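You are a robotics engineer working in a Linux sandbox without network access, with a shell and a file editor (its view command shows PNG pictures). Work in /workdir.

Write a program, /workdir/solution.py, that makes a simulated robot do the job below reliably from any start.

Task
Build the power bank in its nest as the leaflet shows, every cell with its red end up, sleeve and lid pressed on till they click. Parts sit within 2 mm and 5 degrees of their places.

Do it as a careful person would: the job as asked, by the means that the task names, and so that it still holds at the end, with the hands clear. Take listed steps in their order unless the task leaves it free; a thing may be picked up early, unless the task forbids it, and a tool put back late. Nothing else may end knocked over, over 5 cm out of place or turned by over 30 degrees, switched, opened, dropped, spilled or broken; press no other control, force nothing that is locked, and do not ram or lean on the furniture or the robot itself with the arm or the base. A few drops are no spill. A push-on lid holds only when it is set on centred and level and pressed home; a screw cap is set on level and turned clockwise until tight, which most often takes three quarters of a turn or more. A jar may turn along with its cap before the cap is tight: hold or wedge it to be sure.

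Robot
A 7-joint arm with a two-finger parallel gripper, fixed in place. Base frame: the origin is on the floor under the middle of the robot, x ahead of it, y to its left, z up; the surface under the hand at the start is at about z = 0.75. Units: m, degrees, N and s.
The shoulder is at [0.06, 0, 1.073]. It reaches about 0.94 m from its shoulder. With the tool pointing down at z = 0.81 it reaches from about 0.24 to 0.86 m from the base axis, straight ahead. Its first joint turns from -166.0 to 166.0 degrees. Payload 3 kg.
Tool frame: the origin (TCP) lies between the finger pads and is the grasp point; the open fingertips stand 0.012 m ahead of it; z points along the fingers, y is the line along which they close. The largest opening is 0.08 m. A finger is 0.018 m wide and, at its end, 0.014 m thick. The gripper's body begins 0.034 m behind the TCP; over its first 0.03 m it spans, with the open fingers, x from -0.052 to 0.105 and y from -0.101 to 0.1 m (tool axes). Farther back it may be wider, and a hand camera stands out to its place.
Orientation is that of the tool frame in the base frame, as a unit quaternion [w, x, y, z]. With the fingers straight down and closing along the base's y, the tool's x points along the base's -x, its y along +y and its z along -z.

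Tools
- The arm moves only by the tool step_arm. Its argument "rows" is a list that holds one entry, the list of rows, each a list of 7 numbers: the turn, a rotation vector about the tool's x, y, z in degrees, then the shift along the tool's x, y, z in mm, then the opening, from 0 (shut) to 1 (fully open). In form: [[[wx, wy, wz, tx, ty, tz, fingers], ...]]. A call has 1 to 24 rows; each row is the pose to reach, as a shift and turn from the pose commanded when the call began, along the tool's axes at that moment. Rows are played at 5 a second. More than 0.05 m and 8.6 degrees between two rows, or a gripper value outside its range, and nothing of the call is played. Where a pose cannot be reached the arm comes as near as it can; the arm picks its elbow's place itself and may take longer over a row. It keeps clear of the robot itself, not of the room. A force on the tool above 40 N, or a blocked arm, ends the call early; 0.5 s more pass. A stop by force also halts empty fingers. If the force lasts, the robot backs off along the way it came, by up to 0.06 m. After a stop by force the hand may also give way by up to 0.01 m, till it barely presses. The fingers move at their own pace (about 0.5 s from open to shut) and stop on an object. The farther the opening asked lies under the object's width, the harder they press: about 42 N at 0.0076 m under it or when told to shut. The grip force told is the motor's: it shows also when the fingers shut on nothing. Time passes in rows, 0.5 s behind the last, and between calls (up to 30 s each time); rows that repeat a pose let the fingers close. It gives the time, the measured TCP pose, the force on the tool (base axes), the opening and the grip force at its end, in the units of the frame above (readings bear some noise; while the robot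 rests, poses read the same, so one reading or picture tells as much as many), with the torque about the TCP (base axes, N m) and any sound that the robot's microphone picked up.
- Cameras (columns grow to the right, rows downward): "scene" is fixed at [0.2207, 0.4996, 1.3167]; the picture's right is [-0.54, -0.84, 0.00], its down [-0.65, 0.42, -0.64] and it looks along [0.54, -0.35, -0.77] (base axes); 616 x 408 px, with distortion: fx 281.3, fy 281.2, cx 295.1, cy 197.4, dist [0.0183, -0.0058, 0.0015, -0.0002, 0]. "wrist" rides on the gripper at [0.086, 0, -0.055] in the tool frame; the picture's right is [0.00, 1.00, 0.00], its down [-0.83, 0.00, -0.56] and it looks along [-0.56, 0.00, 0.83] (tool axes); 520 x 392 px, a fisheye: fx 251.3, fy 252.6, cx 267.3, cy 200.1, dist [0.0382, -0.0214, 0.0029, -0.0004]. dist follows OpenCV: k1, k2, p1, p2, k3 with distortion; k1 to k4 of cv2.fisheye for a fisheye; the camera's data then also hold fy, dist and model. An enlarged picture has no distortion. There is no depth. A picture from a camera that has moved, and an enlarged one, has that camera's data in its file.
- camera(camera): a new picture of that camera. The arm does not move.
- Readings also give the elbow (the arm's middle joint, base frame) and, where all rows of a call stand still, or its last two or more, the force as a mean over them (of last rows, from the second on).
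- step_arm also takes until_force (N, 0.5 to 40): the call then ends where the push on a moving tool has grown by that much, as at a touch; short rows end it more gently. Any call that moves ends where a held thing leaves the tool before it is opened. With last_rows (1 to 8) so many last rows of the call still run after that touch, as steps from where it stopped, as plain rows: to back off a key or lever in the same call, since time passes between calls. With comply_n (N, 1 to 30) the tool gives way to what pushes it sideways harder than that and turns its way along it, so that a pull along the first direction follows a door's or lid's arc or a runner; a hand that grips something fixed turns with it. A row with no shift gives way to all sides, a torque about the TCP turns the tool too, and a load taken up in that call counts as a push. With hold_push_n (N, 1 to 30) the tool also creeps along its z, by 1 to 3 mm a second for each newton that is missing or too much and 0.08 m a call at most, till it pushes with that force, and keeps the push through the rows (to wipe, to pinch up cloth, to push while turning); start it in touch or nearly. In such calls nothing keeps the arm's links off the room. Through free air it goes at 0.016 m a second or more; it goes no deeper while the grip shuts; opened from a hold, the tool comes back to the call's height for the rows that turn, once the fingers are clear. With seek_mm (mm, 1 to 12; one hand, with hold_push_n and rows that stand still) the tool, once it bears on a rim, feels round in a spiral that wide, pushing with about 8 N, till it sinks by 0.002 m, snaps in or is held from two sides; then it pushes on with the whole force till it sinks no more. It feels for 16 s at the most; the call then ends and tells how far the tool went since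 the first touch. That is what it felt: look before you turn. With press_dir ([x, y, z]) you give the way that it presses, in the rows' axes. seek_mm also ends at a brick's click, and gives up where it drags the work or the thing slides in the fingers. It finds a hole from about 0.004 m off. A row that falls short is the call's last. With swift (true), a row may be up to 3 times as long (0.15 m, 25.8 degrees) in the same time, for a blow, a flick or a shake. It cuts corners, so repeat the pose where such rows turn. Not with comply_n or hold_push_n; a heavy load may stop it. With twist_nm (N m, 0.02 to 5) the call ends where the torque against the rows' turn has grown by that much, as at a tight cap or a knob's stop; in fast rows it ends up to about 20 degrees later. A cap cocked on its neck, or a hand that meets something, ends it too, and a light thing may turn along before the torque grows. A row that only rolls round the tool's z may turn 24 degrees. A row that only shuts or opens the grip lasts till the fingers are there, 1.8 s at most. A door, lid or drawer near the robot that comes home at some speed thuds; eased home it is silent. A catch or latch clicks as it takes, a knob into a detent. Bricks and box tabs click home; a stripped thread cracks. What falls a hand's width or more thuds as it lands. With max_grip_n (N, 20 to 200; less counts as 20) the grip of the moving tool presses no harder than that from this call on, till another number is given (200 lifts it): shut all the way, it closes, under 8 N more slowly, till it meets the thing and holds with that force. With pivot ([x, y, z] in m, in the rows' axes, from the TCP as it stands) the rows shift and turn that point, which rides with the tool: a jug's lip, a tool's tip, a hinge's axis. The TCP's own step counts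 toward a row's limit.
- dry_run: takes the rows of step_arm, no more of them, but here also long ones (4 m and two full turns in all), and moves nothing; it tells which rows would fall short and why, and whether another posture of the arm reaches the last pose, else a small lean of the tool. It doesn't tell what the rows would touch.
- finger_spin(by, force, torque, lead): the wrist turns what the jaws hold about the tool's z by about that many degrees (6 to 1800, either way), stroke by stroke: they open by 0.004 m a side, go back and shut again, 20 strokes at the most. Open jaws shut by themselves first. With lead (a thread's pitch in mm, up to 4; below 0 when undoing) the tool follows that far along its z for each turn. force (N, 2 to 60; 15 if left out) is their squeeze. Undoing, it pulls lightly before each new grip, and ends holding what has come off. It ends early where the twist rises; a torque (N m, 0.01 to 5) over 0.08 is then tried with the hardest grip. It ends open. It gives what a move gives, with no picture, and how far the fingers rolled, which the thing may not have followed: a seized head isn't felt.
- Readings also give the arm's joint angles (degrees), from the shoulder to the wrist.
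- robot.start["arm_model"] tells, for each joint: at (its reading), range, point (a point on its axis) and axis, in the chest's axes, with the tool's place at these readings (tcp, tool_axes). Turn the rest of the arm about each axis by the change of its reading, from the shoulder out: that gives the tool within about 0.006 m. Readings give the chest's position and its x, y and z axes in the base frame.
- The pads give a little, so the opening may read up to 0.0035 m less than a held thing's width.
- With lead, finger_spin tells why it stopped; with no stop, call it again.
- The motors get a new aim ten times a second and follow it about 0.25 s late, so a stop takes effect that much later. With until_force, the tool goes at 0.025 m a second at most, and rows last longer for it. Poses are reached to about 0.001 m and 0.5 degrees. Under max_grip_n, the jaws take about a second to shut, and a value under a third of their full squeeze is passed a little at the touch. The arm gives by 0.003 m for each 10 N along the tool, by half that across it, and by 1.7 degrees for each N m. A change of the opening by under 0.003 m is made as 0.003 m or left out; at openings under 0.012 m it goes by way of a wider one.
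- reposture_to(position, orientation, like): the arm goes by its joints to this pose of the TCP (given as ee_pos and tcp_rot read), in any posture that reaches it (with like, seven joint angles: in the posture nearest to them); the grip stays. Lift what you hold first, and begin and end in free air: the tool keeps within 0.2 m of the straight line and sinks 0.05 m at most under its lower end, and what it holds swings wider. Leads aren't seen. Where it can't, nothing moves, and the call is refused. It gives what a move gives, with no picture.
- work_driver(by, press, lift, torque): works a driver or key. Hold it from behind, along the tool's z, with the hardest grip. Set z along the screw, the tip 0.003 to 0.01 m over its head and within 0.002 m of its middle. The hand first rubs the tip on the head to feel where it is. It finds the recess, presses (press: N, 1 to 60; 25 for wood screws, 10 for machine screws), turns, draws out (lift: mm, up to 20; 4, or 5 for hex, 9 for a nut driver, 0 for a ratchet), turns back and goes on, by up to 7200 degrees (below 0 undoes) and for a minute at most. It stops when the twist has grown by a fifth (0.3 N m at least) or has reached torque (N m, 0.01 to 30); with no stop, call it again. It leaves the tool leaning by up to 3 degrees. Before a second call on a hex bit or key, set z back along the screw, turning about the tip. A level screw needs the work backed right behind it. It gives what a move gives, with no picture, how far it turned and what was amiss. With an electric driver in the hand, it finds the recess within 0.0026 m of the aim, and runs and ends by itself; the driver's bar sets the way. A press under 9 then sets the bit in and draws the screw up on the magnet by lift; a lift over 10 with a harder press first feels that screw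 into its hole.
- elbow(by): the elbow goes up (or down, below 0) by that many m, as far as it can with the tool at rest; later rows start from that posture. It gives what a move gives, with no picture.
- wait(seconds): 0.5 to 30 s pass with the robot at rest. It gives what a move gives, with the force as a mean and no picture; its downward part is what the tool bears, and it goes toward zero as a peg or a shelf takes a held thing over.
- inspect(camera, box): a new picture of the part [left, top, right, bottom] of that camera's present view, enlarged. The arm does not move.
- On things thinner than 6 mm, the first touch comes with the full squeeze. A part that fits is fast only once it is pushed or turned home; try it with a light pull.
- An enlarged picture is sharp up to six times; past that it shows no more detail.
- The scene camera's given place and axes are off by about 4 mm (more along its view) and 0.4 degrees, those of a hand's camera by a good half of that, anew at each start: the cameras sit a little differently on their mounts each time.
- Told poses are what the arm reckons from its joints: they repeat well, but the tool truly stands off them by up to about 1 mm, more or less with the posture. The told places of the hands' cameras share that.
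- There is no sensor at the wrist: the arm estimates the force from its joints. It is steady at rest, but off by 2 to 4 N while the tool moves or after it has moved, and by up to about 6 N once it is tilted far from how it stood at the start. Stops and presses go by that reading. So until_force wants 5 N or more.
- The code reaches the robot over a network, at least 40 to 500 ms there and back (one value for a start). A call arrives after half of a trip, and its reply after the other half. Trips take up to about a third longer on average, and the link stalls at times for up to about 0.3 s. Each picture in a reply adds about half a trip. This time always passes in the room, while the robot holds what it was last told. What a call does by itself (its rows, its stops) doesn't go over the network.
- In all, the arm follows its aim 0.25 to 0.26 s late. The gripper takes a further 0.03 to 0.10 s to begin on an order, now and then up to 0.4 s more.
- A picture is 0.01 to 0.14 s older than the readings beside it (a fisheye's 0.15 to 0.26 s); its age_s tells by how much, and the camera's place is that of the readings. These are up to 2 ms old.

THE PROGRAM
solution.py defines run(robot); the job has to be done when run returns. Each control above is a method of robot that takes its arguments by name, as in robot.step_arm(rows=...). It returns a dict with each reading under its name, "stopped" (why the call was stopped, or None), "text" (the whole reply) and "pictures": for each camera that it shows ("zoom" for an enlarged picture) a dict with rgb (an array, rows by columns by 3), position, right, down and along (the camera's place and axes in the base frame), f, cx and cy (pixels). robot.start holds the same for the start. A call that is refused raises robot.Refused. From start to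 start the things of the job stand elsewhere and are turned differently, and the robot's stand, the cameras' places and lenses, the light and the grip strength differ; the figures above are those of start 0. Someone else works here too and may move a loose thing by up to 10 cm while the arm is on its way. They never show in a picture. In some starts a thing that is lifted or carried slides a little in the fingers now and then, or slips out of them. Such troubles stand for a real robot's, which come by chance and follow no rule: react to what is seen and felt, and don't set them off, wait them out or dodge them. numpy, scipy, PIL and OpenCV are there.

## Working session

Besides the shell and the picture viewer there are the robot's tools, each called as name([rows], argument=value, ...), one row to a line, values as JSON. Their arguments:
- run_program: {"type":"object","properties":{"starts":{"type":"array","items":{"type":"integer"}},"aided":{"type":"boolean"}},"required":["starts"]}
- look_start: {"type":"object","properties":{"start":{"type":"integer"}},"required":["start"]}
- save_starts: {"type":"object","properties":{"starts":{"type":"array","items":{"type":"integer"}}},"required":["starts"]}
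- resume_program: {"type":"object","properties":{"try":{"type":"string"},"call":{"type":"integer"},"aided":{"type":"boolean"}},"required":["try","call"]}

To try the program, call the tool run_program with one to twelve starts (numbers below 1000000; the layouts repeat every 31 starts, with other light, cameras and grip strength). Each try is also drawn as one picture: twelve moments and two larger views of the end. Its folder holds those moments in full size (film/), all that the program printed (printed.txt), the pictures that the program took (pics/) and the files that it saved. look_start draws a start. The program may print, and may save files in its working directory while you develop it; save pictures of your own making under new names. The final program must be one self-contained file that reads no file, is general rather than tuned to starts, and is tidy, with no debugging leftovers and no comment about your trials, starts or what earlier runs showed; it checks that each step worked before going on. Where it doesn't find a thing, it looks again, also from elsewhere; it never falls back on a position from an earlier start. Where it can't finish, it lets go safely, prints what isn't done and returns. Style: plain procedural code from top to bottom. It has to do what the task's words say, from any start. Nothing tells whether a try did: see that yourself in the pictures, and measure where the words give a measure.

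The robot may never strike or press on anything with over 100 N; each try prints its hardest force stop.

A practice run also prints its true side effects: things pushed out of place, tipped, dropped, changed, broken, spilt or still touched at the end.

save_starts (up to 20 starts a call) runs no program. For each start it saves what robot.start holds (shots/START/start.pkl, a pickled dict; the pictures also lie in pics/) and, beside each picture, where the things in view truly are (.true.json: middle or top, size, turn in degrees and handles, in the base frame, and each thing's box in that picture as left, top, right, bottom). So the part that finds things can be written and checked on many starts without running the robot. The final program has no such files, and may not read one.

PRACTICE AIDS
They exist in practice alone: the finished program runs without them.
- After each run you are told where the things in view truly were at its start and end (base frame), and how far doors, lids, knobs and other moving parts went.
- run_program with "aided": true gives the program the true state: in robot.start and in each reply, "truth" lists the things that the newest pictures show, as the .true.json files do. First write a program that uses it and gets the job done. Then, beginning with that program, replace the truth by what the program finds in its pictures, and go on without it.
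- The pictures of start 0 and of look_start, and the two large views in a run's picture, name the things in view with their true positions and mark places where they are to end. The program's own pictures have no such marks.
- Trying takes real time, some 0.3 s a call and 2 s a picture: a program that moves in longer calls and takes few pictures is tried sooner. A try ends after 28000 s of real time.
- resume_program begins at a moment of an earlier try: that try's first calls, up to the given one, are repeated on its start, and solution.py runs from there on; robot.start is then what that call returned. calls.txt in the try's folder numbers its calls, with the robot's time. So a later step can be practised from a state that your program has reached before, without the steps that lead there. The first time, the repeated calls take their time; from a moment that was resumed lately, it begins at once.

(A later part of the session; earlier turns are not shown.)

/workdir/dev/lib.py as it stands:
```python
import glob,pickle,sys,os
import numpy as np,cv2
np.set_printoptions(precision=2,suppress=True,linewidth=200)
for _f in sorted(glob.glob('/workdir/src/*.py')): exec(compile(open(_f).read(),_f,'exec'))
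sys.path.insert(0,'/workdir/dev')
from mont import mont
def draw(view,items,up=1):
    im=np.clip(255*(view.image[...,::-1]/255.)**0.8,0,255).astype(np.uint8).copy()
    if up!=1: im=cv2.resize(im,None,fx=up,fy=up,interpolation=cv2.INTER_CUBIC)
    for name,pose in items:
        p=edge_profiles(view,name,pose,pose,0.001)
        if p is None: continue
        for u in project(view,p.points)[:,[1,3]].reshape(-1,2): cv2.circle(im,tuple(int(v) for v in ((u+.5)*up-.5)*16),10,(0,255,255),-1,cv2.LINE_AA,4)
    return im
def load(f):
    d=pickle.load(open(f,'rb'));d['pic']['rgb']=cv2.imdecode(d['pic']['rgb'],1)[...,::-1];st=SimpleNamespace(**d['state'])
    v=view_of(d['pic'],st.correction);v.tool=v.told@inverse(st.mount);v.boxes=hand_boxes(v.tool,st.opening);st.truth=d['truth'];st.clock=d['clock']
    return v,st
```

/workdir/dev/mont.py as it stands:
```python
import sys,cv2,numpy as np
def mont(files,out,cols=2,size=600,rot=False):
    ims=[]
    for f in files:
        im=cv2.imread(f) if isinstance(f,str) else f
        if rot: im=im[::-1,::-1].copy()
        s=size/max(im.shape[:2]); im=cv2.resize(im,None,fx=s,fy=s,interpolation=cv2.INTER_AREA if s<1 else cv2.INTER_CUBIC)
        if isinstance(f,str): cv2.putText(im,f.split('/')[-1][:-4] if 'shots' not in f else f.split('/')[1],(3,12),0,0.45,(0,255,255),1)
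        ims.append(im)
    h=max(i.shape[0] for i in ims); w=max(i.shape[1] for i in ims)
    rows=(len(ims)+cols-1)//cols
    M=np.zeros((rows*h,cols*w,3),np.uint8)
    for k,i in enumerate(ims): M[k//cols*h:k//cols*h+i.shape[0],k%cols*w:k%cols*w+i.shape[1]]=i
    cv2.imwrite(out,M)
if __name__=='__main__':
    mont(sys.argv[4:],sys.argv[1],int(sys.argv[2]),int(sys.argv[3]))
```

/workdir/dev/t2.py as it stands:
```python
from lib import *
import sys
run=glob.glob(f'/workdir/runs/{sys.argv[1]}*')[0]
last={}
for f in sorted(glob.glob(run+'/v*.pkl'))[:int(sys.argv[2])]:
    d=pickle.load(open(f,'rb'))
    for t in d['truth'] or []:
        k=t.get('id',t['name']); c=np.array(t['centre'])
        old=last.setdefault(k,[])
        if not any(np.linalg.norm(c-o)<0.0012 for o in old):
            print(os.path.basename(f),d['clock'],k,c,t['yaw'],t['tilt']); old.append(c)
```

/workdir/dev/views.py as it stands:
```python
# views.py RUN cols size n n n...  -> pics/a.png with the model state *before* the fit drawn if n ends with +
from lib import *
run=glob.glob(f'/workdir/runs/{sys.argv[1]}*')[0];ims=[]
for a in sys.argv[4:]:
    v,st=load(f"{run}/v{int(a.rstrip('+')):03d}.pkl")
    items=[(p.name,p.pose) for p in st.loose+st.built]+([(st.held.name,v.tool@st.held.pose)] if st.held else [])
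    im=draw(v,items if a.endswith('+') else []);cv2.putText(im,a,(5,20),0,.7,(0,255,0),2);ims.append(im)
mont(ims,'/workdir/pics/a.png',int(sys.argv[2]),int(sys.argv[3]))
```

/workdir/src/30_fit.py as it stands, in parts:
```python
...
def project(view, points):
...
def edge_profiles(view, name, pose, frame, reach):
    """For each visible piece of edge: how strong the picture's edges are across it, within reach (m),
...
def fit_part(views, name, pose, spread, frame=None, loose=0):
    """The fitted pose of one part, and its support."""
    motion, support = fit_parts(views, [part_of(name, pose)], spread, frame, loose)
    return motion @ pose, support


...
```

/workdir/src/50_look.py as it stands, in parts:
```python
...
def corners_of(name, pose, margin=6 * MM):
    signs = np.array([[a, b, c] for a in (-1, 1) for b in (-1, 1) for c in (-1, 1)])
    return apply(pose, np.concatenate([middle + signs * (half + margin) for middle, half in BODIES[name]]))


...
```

```bash
cd /workdir; grep -v "view" runs/008_start0/printed.txt | cut -c1-120 | awk 'NR>5' | grep -v "fit held\|arm error" | head -90; cat dev/mock.txt; ps aux | grep mock | head -3
```

```text
calib [-0.016  0.241  0.107] [ 0.163 -0.035  0.045] [0.665 0.335 0.75 ] 0.8452071636408129
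===== plate 33.5
move plate True 0.3 0.0 47 [-0.     0.     0.021]
  fit plate [0.6402, 0.5004, 0.7611] d [0.2 0.4 0.1] [0.  0.  0.1] s 0.98
insert plate release 12.2 left 11.9 touched False [2.2, -0.2, -1.5] [ 0.094 -0.153]
  fit seated plate [0.6653, 0.3351, 0.7594] d [-0.1 -0.2  0.1] [-0.1  0.4  0. ] s 0.96
===== spacer 66.3
move spacer False 10.6 5.6 69 [ 0.02 -0.28  0.  ]
  fit spacer [0.7546, 0.5058, 0.7513] d [0.6 0.8 1.3] [ 0.   0.  -0.4] s 0.99
move spacer True 0.3 0.0 47 [-0.     0.     0.011]
  fit spacer [0.6854, 0.055, 0.751] d [-0.2 -0.3  0.7] [ 0.   0.  -0.1] s 0.95
insert spacer release 0.0 left 0.2 touched False [1.1, -1.6, 3.2] [-0.008 -0.206]
  fit seated spacer [0.6658, 0.335, 0.7622] d [ 0.4 -0.3  1. ] [-0.4 -0.  -0.1] s 0.90
===== cell 142.5
move cell False 3.9 0.0 65 [-0.124  0.04   0.013]
  fit cell [0.4929, 0.3751, 0.7643] d [0.4 0.1 1.3] [0.  0.  0.1] s 0.91
move cell True 0.3 0 18 [ 0.011 -0.022  0.025]
  fit cell [0.5429, 0.3749, 0.7621] d [ 1.  -0.2 -1.2] [-0.  -0.   0.1] s 0.95
insert cell release 0.0 left 0.6 touched False [0.0, -2.1, 1.7] [-0.116 -0.283]
  fit seated cell [0.6766, 0.3136, 0.7619] d [-0.2  0.7  0.7] [-0.2 -0.5 -0. ] s 0.89
===== cell 224.2
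move cell False 1.4 0.0 65 [-0.124  0.074  0.013]
  fit cell [0.5572, 0.4079, 0.7652] d [-0.3 -1.1  2.2] [0.  0.  0.1] s 0.91
move cell True 0.3 0 18 [-0.011 -0.022  0.025]
  fit cell [0.5429, 0.4088, 0.7622] d [ 1.  -0.4 -1.1] [ 0. -0. -0.] s 0.97
insert cell release 7.8 left 7.0 touched False [0.4, -0.6, -1.1] [-0.588  0.1  ]
  fit seated cell [0.6544, 0.3137, 0.7611] d [-0.4  0.7 -0.1] [1.2 1.1 0. ] s 1.00
===== cell 297.0
move cell False 4.5 0.0 65 [-0.124  0.04   0.013]
  fit cell [0.4928, 0.4432, 0.7642] d [0.3 0.2 1.2] [0.  0.  0.1] s 0.91
move cell True 0.3 0 18 [ 0.011 -0.     0.025]
  fit cell [0.543, 0.3751, 0.7624] d [ 1.1 -0.1 -0.9] [ 0.  -0.  -0.1] s 1.00
insert cell release 13.0 left 13.3 touched False [1.8, -0.6, -1.0] [-0.05   0.042]
  fit seated cell [0.6771, 0.3351, 0.7612] d [ 0.3  0.1 -0. ] [1.  0.1 0. ] s 0.89
===== cell 375.4
move cell False 1.3 0.0 65 [-0.124  0.142  0.013]
  fit cell [0.5576, 0.478, 0.7627] d [ 0.1  1.  -0.3] [0.  0.  0.1] s 1.00
move cell True 0.3 0 18 [-0.011 -0.     0.025]
  fit cell [0.5428, 0.4772, 0.7623] d [ 0.9  0.1 -1. ] [-0. -0. -0.] s 0.97
insert cell release 9.5 left 9.9 touched False [2.4, 0.0, -0.6] [0.252 0.098]
  fit seated cell [0.6549, 0.3343, 0.7616] d [ 0.1 -0.7  0.4] [-1.2 -1.9  0. ] s 0.83
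===== cell 451.8
move cell False 1.3 0.0 65 [-0.124  0.176  0.013]
  fit cell [0.5577, 0.512, 0.7625] d [ 0.2  1.  -0.5] [0.  0.  0.1] s 0.97
move cell True 0.3 0 18 [0.011 0.022 0.025]
  fit cell [0.5424, 0.511, 0.7623] d [ 0.6 -0.2 -1. ] [-0. -0.  0.] s 0.95
insert cell release 14.2 left 14.0 touched False [3.1, -1.2, 0.2] [0.07  0.546]
  fit seated cell [0.6758, 0.3566, 0.7613] d [-1.1 -0.4  0.1] [0.7 0.5 0. ] s 0.89
===== cell 530.4
move cell False 4.7 0.0 65 [-0.124  0.21   0.013]
  fit cell [0.493, 0.5457, 0.7637] d [0.5 0.7 0.7] [0.  0.  0.2] s 0.94
move cell True 0.3 0 18 [-0.011  0.022  0.025]
  fit cell [0.543, 0.5449, 0.7624] d [ 1.2 -0.2 -0.9] [-0.  -0.   0.1] s 0.97
insert cell release 12.2 left 12.6 touched False [4.5, -0.4, 0.8] [-0.017  0.554]
  fit seated cell [0.655, 0.3565, 0.7616] d [ 0.2 -0.5  0.4] [-0.7 -1.7  0. ] s 0.83
===== cap 609.4
move cap True 2.8 2.5 69 [ 0.    -0.     0.071]
  fit cap [0.7342, 0.1616, 0.7513] d [ 1.2 -0.4  1.3] [ 0.   0.  -0.4] s 1.00
insert cap release 0.0 left -2.0 touched False [0.1, -1.5, 0.7] [-0.256 -0.118]
  fit seated cap [0.6654, 0.3352, 0.8193] d [-0.4  0.2 -1.9] [ 0.  -0.  -0.4] s 1.00
===== board 646.1
move board True 6.0 3.9 42 [-0.   -0.    0.08]
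  fit board [0.7921, 0.3787, 0.7506] d [1.1 0.7 1.1] [0.  0.  0.2] s 1.00
TROUBLE the board was not gripped
===== board 669.5
move board True 4.1 3.8 42 [-0.   -0.    0.08]
  fit board [0.8139, 0.2937, 0.7509] d [-0.1  0.7  1.4] [0.  0.  0.3] s 0.91
insert board release 0.0 left 1.1 touched False [-0.5, 0.5, 3.5] [-0.215 -0.152]
  fit seated board [0.663, 0.3346, 0.8308] d [-2.4 -0.5  0.1] [-0.2 -1.6  0.4] s 0.96
===== sleeve 710.5
move sleeve False 1.1 0.0 75 [ 0.055 -0.169  0.026]
  fit sleeve [0.5789, 0.1699, 0.7773] d [ 0.3 -0.6  1.3] [-0.   0.   0.6] s 0.96
move sleeve False 0.7 0 75 [ 0.02 -0.16  0.  ]
  fit sleeve [0.7211, 0.1671, 0.7773] d [0.7 0.8 0.5] [0.  0.  0.3] s 0.94
move sleeve True 0.3 0.0 53 [-0.    -0.     0.018]
  fit sleeve [0.6868, 0.1762, 0.7483] d [ 1.3  0.9 -2. ] [ 0.   0.  -0.5] s 0.79
insert sleeve release 0.0 left -0.3 touched False [-1.2, 2.3, 2.8] [-0.467  0.546]
  fit seated sleeve [0.6659, 0.3347, 0.7695] d [ 0.5 -0.5  1.2] [-1.3 -0.4  1. ] s 0.92
press 0.5 0.2 
press 2.9 -0.1 
press 4.8 -0.2 
press 6.7 -0.3 
press 8.4 -0.6 
press 10.0 -0.7 
press 13.6 -0.9 
press 15.5 -1.0 
press 16.6 -1.0 
press 18.8 -1.0 
press 20.2 -1.1 
SOUND 851.9 {'heard': 'snap'}
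1 11s pla>12^4 spa>0^3 cel cel>0^12 cel cel>6^9 SHORT cel FAIL cell: no clear way for the arm
2 40s pla>12^4 spa>0^3 cel cel>0^12 cel cel>8^15 cel cel>12^9 cel cel>8^15 cel cel>12^9 cel>12^19 sle cap~2>0^9 boa>0^9 sle sle>0^11 lid>0^11
3 6s pla>12^4 spa~7 SHORT SHORT spa FAIL spacer: no clear way for the arm
4 41s pla>12^4 spa~4>0^3 cel cel>0^15 cel cel>6^12 cel cel>12^19 cel cel>11^19 cel cel>12^19 cel>11^19 cap~2>0^9 boa~2>0^9 sle sle sle>0^11 lid>0^11
6 12s pla>12^4 spa>0^3 cel cel>0^12 cel cel>0^15 SHORT cel FAIL cell: no clear way for the arm
8 48s pla>12^4 spa~2>0^3 cel cel>0^15 cel cel>12^15 cel cel>8^15 cel cel>12^19 cel cel>8^15 cel cel>12^15 cap~2>0^9 boa~2 boa>0^9 sle sle sle>0^11 lid>0^11
9 11s pla>12^4 spa>0^3 cel cel>0^12 cel cel>0^9 SHORT cel FAIL cell: no clear way for the arm
10 43s pla>12^4 spa~7 spa>0^3 cel cel>0^12 cel cel>6^9 cel cel>12^19 cel~2 cel>11^19 cel cel>12^19 cel>11^19 cap~7 cap>0^9 boa~1>0^9 sle sle>0^11 lid>0^11
11 27s pla>12^4 spa~6 spa>0^3 cel cel>0^12 cel cel>8^15 cel cel>8^9 cel cel>8^15 cel cel>12^12 SHORT cel FAIL cell: no clear way for the arm
12 26s pla>12^4 spa>0^3 cel cel>0^12 cel cel>8^15 cel cel>8^9 cel cel>8^19 cel cel>12^9 SHORT cel~1 FAIL cell: no clear way for the arm
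13 7s pla>12^4 spa>0^3 cel cel>0^12 SHORT cel FAIL cell: no clear way for the arm
14 30s pla>12^4 spa~2>0^3 cel cel>0^12 cel cel>6^9 cel cel>12^19 cel cel>11^19 cel cel>12^19 cel>11^19 SHORT cap~3 FAIL cap: no clear way for the arm
15 31s pla>12^4 spa~1>0^3 cel cel>0^12 cel cel>6^9 cel cel>12^19 cel cel>11^19 cel cel>12^19 cel cel>11^19 SHORT cap FAIL cap: no clear way for the arm
16 31s pla>12^4 spa>0^3 cel cel>0^12 cel cel>6^9 cel cel>12^19 cel cel>11^19 cel cel>12^19 cel cel>11^19 SHORT cap FAIL cap: no clear way for the arm
17 8s pla>12^4 spa>0^7 cel cel>0^12 SHORT cel FAIL cell: no clear way for the arm
18 9s pla>12^4 spa~2>0^3 cel cel>0^12 SHORT cel FAIL cell: no clear way for the arm
19 31s pla>12^4 spa~1>0^3 cel cel>0^12 cel cel>6^9 cel cel>12^19 cel cel>11^19 cel cel>12^19 cel cel>11^19 SHORT cap FAIL cap: no clear way for the arm
20 14s pla>12^7 spa~2>0^7 cel cel>0^12 cel cel>6^9 SHORT cel FAIL cell: no clear way for the arm
21 21s pla>12^4 spa>0^5 cel cel>0^4 cel cel>6^9 cel cel>11^12 SHORT cel FAIL cell: no clear way for the arm
22 41s pla>12^4 spa~6 spa>0^3 cel cel>0^12 cel~2 cel>6^9 cel cel>12^19 cel cel>11^19 cel cel>12^19 cel cel>11^19 cap>0^9 boa~2>0^9 sle sle>0^11 lid>0^11
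23 39s pla>12^4 spa~4>0^3 cel cel>0^12 cel cel>0^15 cel cel>12^9 cel cel>5^19 cel cel>12^15 cel cel>5^19 cap>0^9 boa~2>0^9 sle sle>0^11 lid>0^11
24 41s pla>12^4 spa>0^3 cel cel>0^12 cel cel>6^9 cel cel>12^19 cel cel>11^19 cel cel>12^19 cel>11^19 cap~3 cap>0^9 boa>0^9 sle sle>0^11 lid>0^11
25 42s pla>12^4 spa~6 spa>0^3 cel cel>0^12 cel cel>0^9 cel cel>6^9 cel cel>11^9 cel cel>6^9 cel cel>12^9 cap~4>0^9 boa>0^9 sle sle sle>0^11 lid>0^11
26 6s pla>12^4 spa~1>0^3 cel cel>0^7 SHORT cel FAIL cell: no clear way for the arm
27 12s pla>12^4 spa>0^3 cel cel>0^12 cel cel>0^9 SHORT cel FAIL cell: no clear way for the arm
28 34s pla>12^4 spa~4 spa>0^3 cel cel>0^12 cel cel>12^9 cel cel>1^15 cel cel>12^9 cel cel>1^15 cel>12^9 cap>0^9 boa>0^9 sle>0^11 lid>0^11
29 28s pla>12^4 spa>0^3 cel cel>0^12 cel cel>6^9 cel cel>12^19 cel cel>11^19 cel cel>12^19 cel>11^19 SHORT cap FAIL cap: no clear way for the arm
30 19s pla>12^4 spa~4 spa>0^7 cel cel>0^15 cel cel>6^15 SHORT cel FAIL cell: no clear way for the arm
agent     1522  0.0  0.0   4320  2640 ?        S    19:54   0:00 grep mock
```

View /workdir/runs/008_start0/film.png

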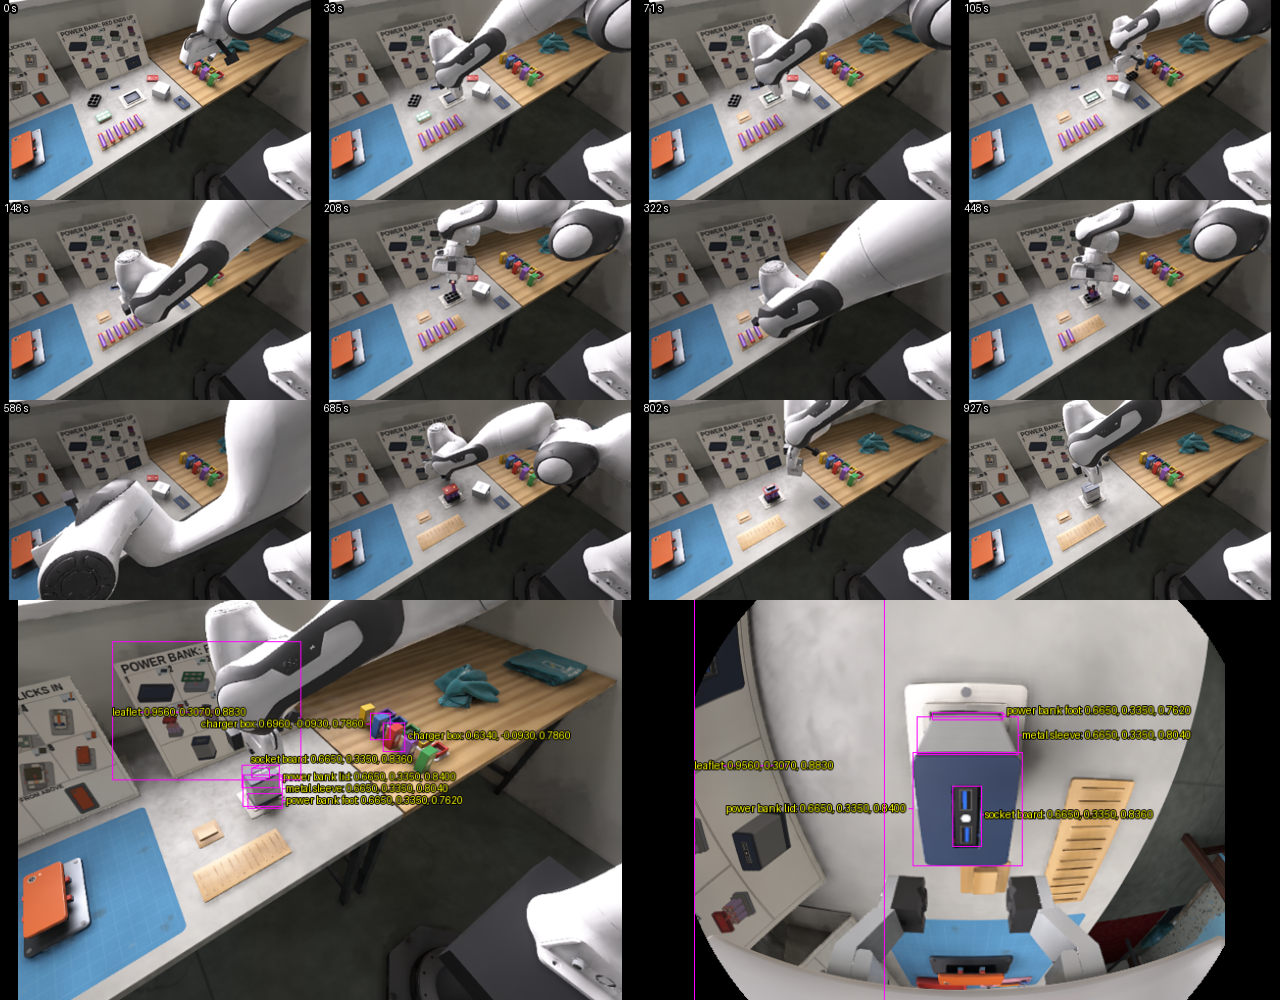

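```bash
cd /workdir/dev; grep -A32 "===== board 646" ../runs/008_start0/printed.txt | cut -c1-120; python t2.py 008 100 | grep "board\|cap\|lid\|sleeve\|spacer"
```

```text
===== board 646.1
move board True 6.0 3.9 42 [-0.   -0.    0.08]
  view 66 t=651.8
  fit board [0.7921, 0.3787, 0.7506] d [1.1 0.7 1.1] [0.  0.  0.2] s 1.00
TROUBLE the board was not gripped
  view 67 t=669.5
===== board 669.5
move board True 4.1 3.8 42 [-0.   -0.    0.08]
  view 68 t=675.5
  fit board [0.8139, 0.2937, 0.7509] d [-0.1  0.7  1.4] [0.  0.  0.3] s 0.91
  view 69 t=692.3
  fit held board [0.0034, -0.0002, 0.0205] d [ 0.3 -0.6  0.7] [0.  2.7 0. ] s 0.80
  view 70 t=695.9
  fit held board [0.0068, -0.001, 0.0172] d [ 3.4 -0.8 -3.3] [-0.   0.9  0. ] s 0.92
  view 71 t=697.3
  fit arm error [0.6654, 0.3352, 0.7502] d [-0.1 -0.  -0.1] [0. 0. 0.] s 0.95
insert board release 0.0 left 1.1 touched False [-0.5, 0.5, 3.5] [-0.215 -0.152]
  view 72 t=710.5
  fit arm error [0.6655, 0.3354, 0.7498] d [ 0.1  0.1 -0.5] [0. 0. 0.] s 0.96
  fit seated board [0.663, 0.3346, 0.8308] d [-2.4 -0.5  0.1] [-0.2 -1.6  0.4] s 0.96
===== sleeve 710.5
move sleeve False 1.1 0.0 75 [ 0.055 -0.169  0.026]
  view 73 t=720.0
  fit sleeve [0.5789, 0.1699, 0.7773] d [ 0.3 -0.6  1.3] [-0.   0.   0.6] s 0.96
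  view 74 t=735.9
  fit held sleeve [0.036, 0.0002, 0.0194] d [-0.2  0.3  0.8] [ 0.2 -0.3  0.3] s 0.91
move sleeve False 0.7 0 75 [ 0.02 -0.16  0.  ]
  view 75 t=753.9
  fit sleeve [0.7211, 0.1671, 0.7773] d [0.7 0.8 0.5] [0.  0.  0.3] s 0.94
  view 76 t=773.8
  fit held sleeve [0.0338, -0.0001, 0.0559] d [-0.3  0.3 -0.2] [-0.2 -0.1 -0. ] s 0.96
move sleeve True 0.3 0.0 53 [-0.    -0.     0.018]
  view 77 t=790.6
v001.pkl 3.2 cell spacer [0.754 0.505 0.76 ] -39.0 0
v001.pkl 3.2 contact cap [0.733 0.162 0.756] -122.0 0
v001.pkl 3.2 socket board [0.791 0.378 0.758] 73.0 0
v001.pkl 3.2 metal sleeve [0.61  0.188 0.776] 119.0 90
v001.pkl 3.2 power bank lid [0.5   0.136 0.755] 1.0 0
v013.pkl 95.8 cell spacer [0.686 0.056 0.789] 95.0 0
v014.pkl 112.0 cell spacer [0.685 0.055 0.76 ] 95.0 0
v015.pkl 127.0 cell spacer [0.665 0.29  0.789] 90.0 0
v016.pkl 130.8 cell spacer [0.665 0.335 0.784] 90.0 0
v018.pkl 142.5 cell spacer [0.666 0.335 0.771] 90.0 0
v039.pkl 375.4 cell spacer [0.665 0.334 0.771] 90.0 0
v060.pkl 609.4 cell spacer [0.664 0.335 0.771] 90.0 0
v062.pkl 627.5 contact cap [0.71  0.335 0.844] -90.0 0
v063.pkl 631.1 contact cap [0.665 0.334 0.838] -90.0 0
v065.pkl 646.1 contact cap [0.665 0.335 0.824] -91.0 0
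v067.pkl 669.5 socket board [0.814 0.293 0.758] 74.0 0
v069.pkl 692.3 socket board [0.71  0.335 0.851] -91.0 0
v070.pkl 695.9 socket board [0.666 0.335 0.849] -90.0 3
v072.pkl 710.5 socket board [0.661 0.334 0.838] -90.0 4
v074.pkl 735.9 metal sleeve [0.686 0.175 0.806] -105.0 90
v075.pkl 753.9 metal sleeve [0.686 0.175 0.777] -104.0 90
v076.pkl 773.8 metal sleeve [0.685 0.176 0.817] -134.0 0
v077.pkl 790.6 metal sleeve [0.685 0.176 0.786] -135.0 0
v078.pkl 805.9 metal sleeve [0.665 0.288 0.898] -90.0 0
v079.pkl 810.4 metal sleeve [0.665 0.334 0.877] -90.0 1
v081.pkl 833.0 socket board [0.662 0.335 0.838] -90.0 4
v081.pkl 833.0 metal sleeve [0.665 0.335 0.805] -90.0 0
v084.pkl 880.1 power bank lid [0.665 0.29  0.865] -89.0 0
v085.pkl 883.8 power bank lid [0.666 0.334 0.859] -89.0 0
v087.pkl 900.9 socket board [0.665 0.335 0.836] -89.0 0
v087.pkl 900.9 power bank lid [0.665 0.334 0.842] -89.0 0
v088.pkl 926.3 power bank lid [0.665 0.335 0.84 ] -89.0 0
```

```bash
cd /workdir/dev; python views.py 008 3 520 66+ 68+ 69+ 70+ 71+ 72 63+ 65 81
```

```text
(no output)
```

View /workdir/pics/a.png

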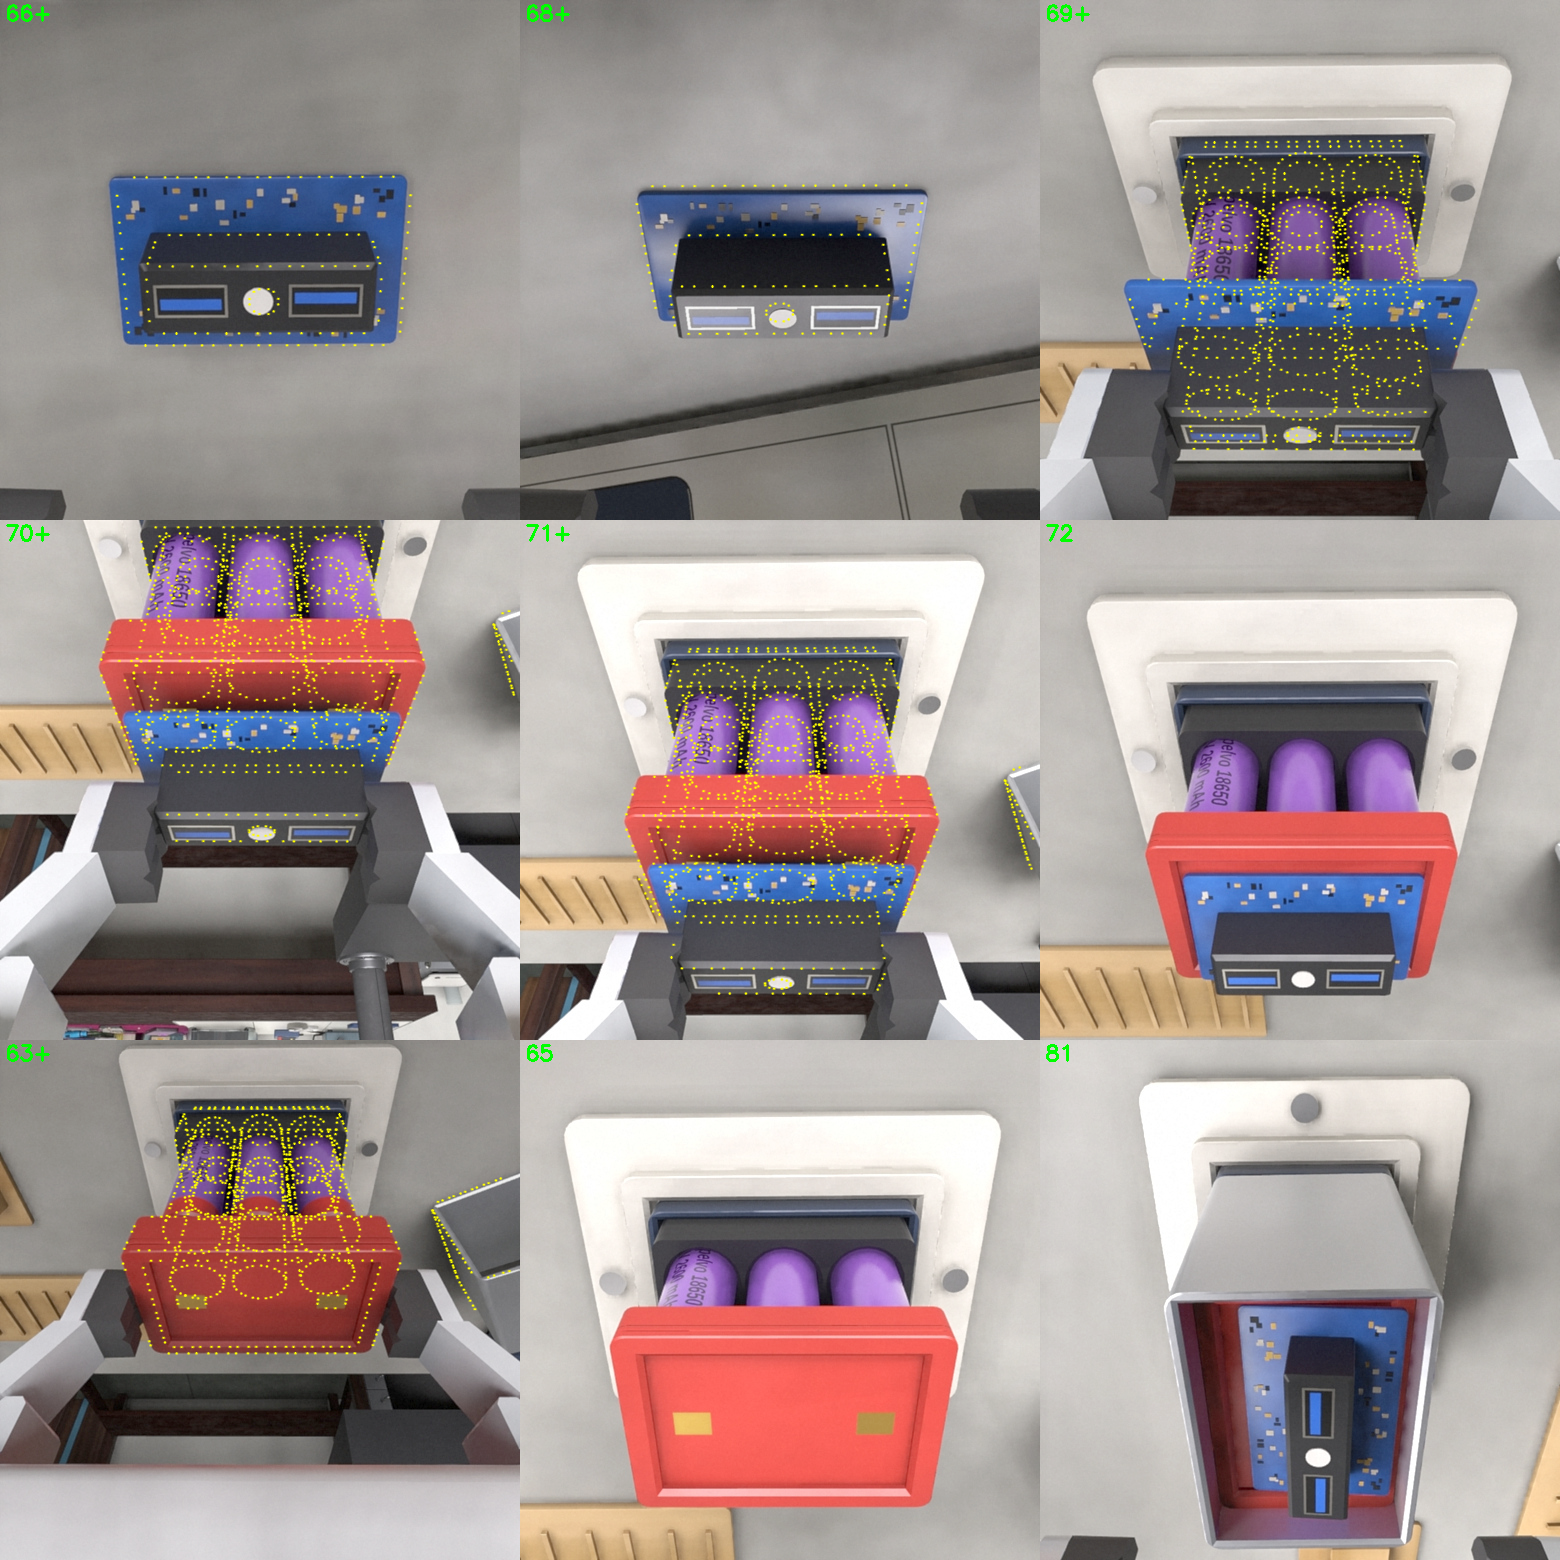

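```bash
cd /workdir/dev; cat t1.py | head -30; ls ../runs/006_start0 | grep board; cat > t4.py <<'E'
from lib import *
v,st=load('/workdir/runs/008_start0/v069.pkl')
P=v.tool@st.held.pose
print(P[:3,3],st.held.pose)
ims=[]
def crop(v,items,P,name='board',up=3):
    im=draw(v,items,up);px=project(v,corners_of(name,P,.003))*up
    a=np.maximum(px.min(0),0).astype(int);b=px.max(0).astype(int);return im[a[1]:b[1],a[0]:b[0]]
ims.append(crop(v,[('board',P)],P))
v,st=load('/workdir/runs/008_start0/v066.pkl');b=[p for p in st.loose if p.name=='board'][0]
P,s=fit_part([v],'board',b.pose,[3,3,1,0,0,2]);ims.append(crop(v,[('board',P)],P))
v,st=load('/workdir/runs/008_start0/v068.pkl');b=[p for p in st.loose if p.name=='board'][0]
P,s=fit_part([v],'board',b.pose,[3,3,1,0,0,2]);ims.append(crop(v,[('board',P)],P))
mont(ims,'/workdir/pics/a.png',2,780)
E
python t4.py
```

```text
from lib import *
F=sorted(glob.glob('/workdir/runs/006_start0/*.pkl'));D=[pickle.load(open(f,'rb')) for f in F]
T=dict(foot=('nest',shift(.665,.335,.75)@turn('z',90)),plate=('plate',shift(.64,.5,.761)@turn('z',90)),spacer=('spacer',shift(.754,.505,.75)@turn('z',-39)),board=('board',shift(.791,.378,.75)@turn('z',73)),cap=('cap',shift(.733,.162,.75)@turn('z',58)),lid=('lid',shift(.5,.136,.75)@turn('z',1)),sleeve=('sleeve',shift(.61,.188,.7765)@turn('z',119)@turn('x',90)@shift(0,0,-.036)),battery=('cell',shift(.525,.375,.7635)@turn('y',90)@shift(0,0,-.0325)))
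if __name__=='__main__':
  ims=[]
  for f,d in zip(F,D):
    k=f[:-4].split('_')[-1]
    if k not in T: continue
    n,P=T[k];v=view_of(d['pic'],pickle.load(open('C0.pkl','rb')));v.boxes=hand_boxes(pose_of(*d['pose']),0.08)
    Q,q=fit_part([v],n,P,[3,3,2,0,0,1.5],loose=np.array([0,0,0,.3,.3,0]))
    print(f[-14:],(Q[:3,3]-P[:3,3])*1000,np.degrees(vector_of(Q@inverse(P))[3:]),round(q,2))
    ims.append(draw(v,[(n,Q)]))
  mont([ims[i] for i in (0,6,20,24,28,29,32,36)],'/workdir/pics/a.png',4,480)
019_board.pkl
020_board.pkl
021_board.pkl
022_board.pkl
[0.711 0.335 0.843] [[-0.     0.984 -0.177  0.003]
 [ 1.     0.    -0.002  0.   ]
 [-0.002 -0.177 -0.984  0.02 ]
 [ 0.     0.     0.     1.   ]]
```

View /workdir/pics/a.png

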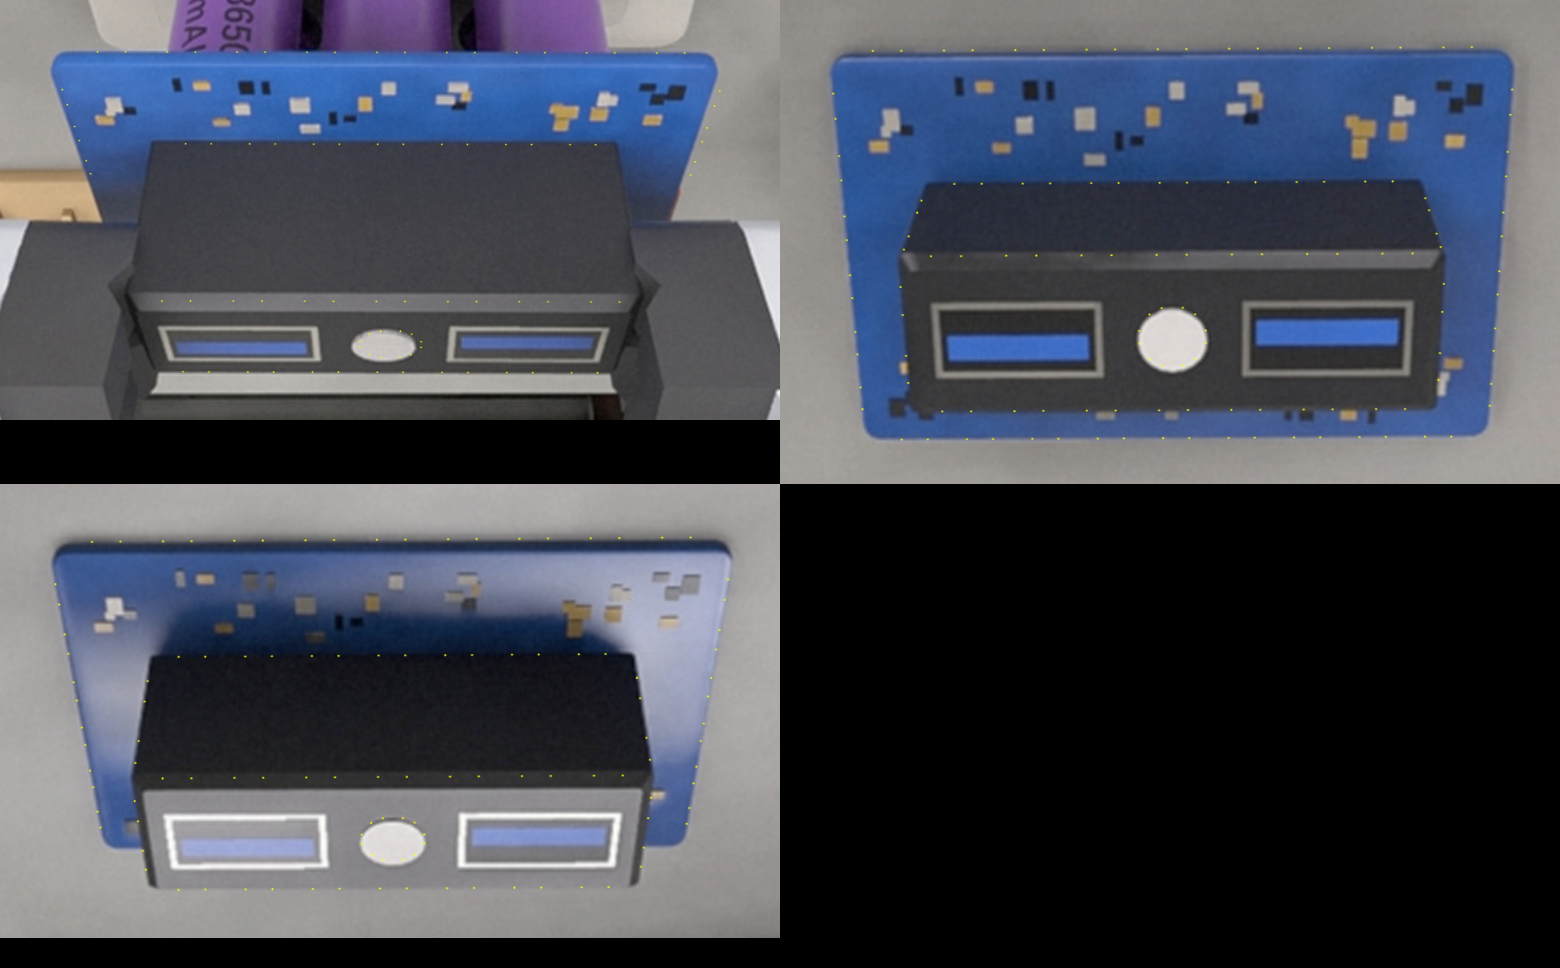

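```bash
cd /workdir/dev; cat > t4.py <<'E'
from lib import *
def crop(v,name,P,up=3):
    im=np.clip(255*(v.image[...,::-1]/255.)**0.8,0,255).astype(np.uint8);im=cv2.resize(im,None,fx=up,fy=up,interpolation=cv2.INTER_CUBIC)
    p=edge_profiles(v,name,P,P,0.001)
    for u in project(v,p.points)[:,[1,3]].reshape(-1,2): cv2.circle(im,tuple(int(x) for x in ((u+.5)*up-.5)*16),36,(0,200,0),-1,cv2.LINE_AA,4)
    px=project(v,corners_of(name,P,.003))*up
    a=np.maximum(px.min(0),0).astype(int);b=px.max(0).astype(int);return im[a[1]:b[1],a[0]:b[0]]
if __name__=='__main__':
  ims=[]
  for n,name in ((78,'sleeve'),(77,'sleeve'),(84,'lid'),(62,'cap')):
    v,st=load(f'/workdir/runs/008_start0/v{n:03d}.pkl')
    if st.held: P=v.tool@st.held.pose;P,s=fit_part([v],name,P,[.7,.7,.7,.2,.2,.2],v.tool)
    else: P=[p for p in st.loose if p.name==name][0].pose;P,s=fit_part([v],name,P,[1,1,.3,0,0,1])
    print(n,s,P[:3,3]*1e3);ims.append(crop(v,name,P))
  mont(ims,'/workdir/pics/a.png',2,700)
E
python t4.py
```

```text
78 0.8064516129032258 [664.779 289.403 860.387]
77 0.8118558913469315 [685.771 175.843 750.446]
84 0.9137931034482759 [665.717 289.777 860.107]
62 0.8959170716661441 [710.3   334.74  839.294]
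```

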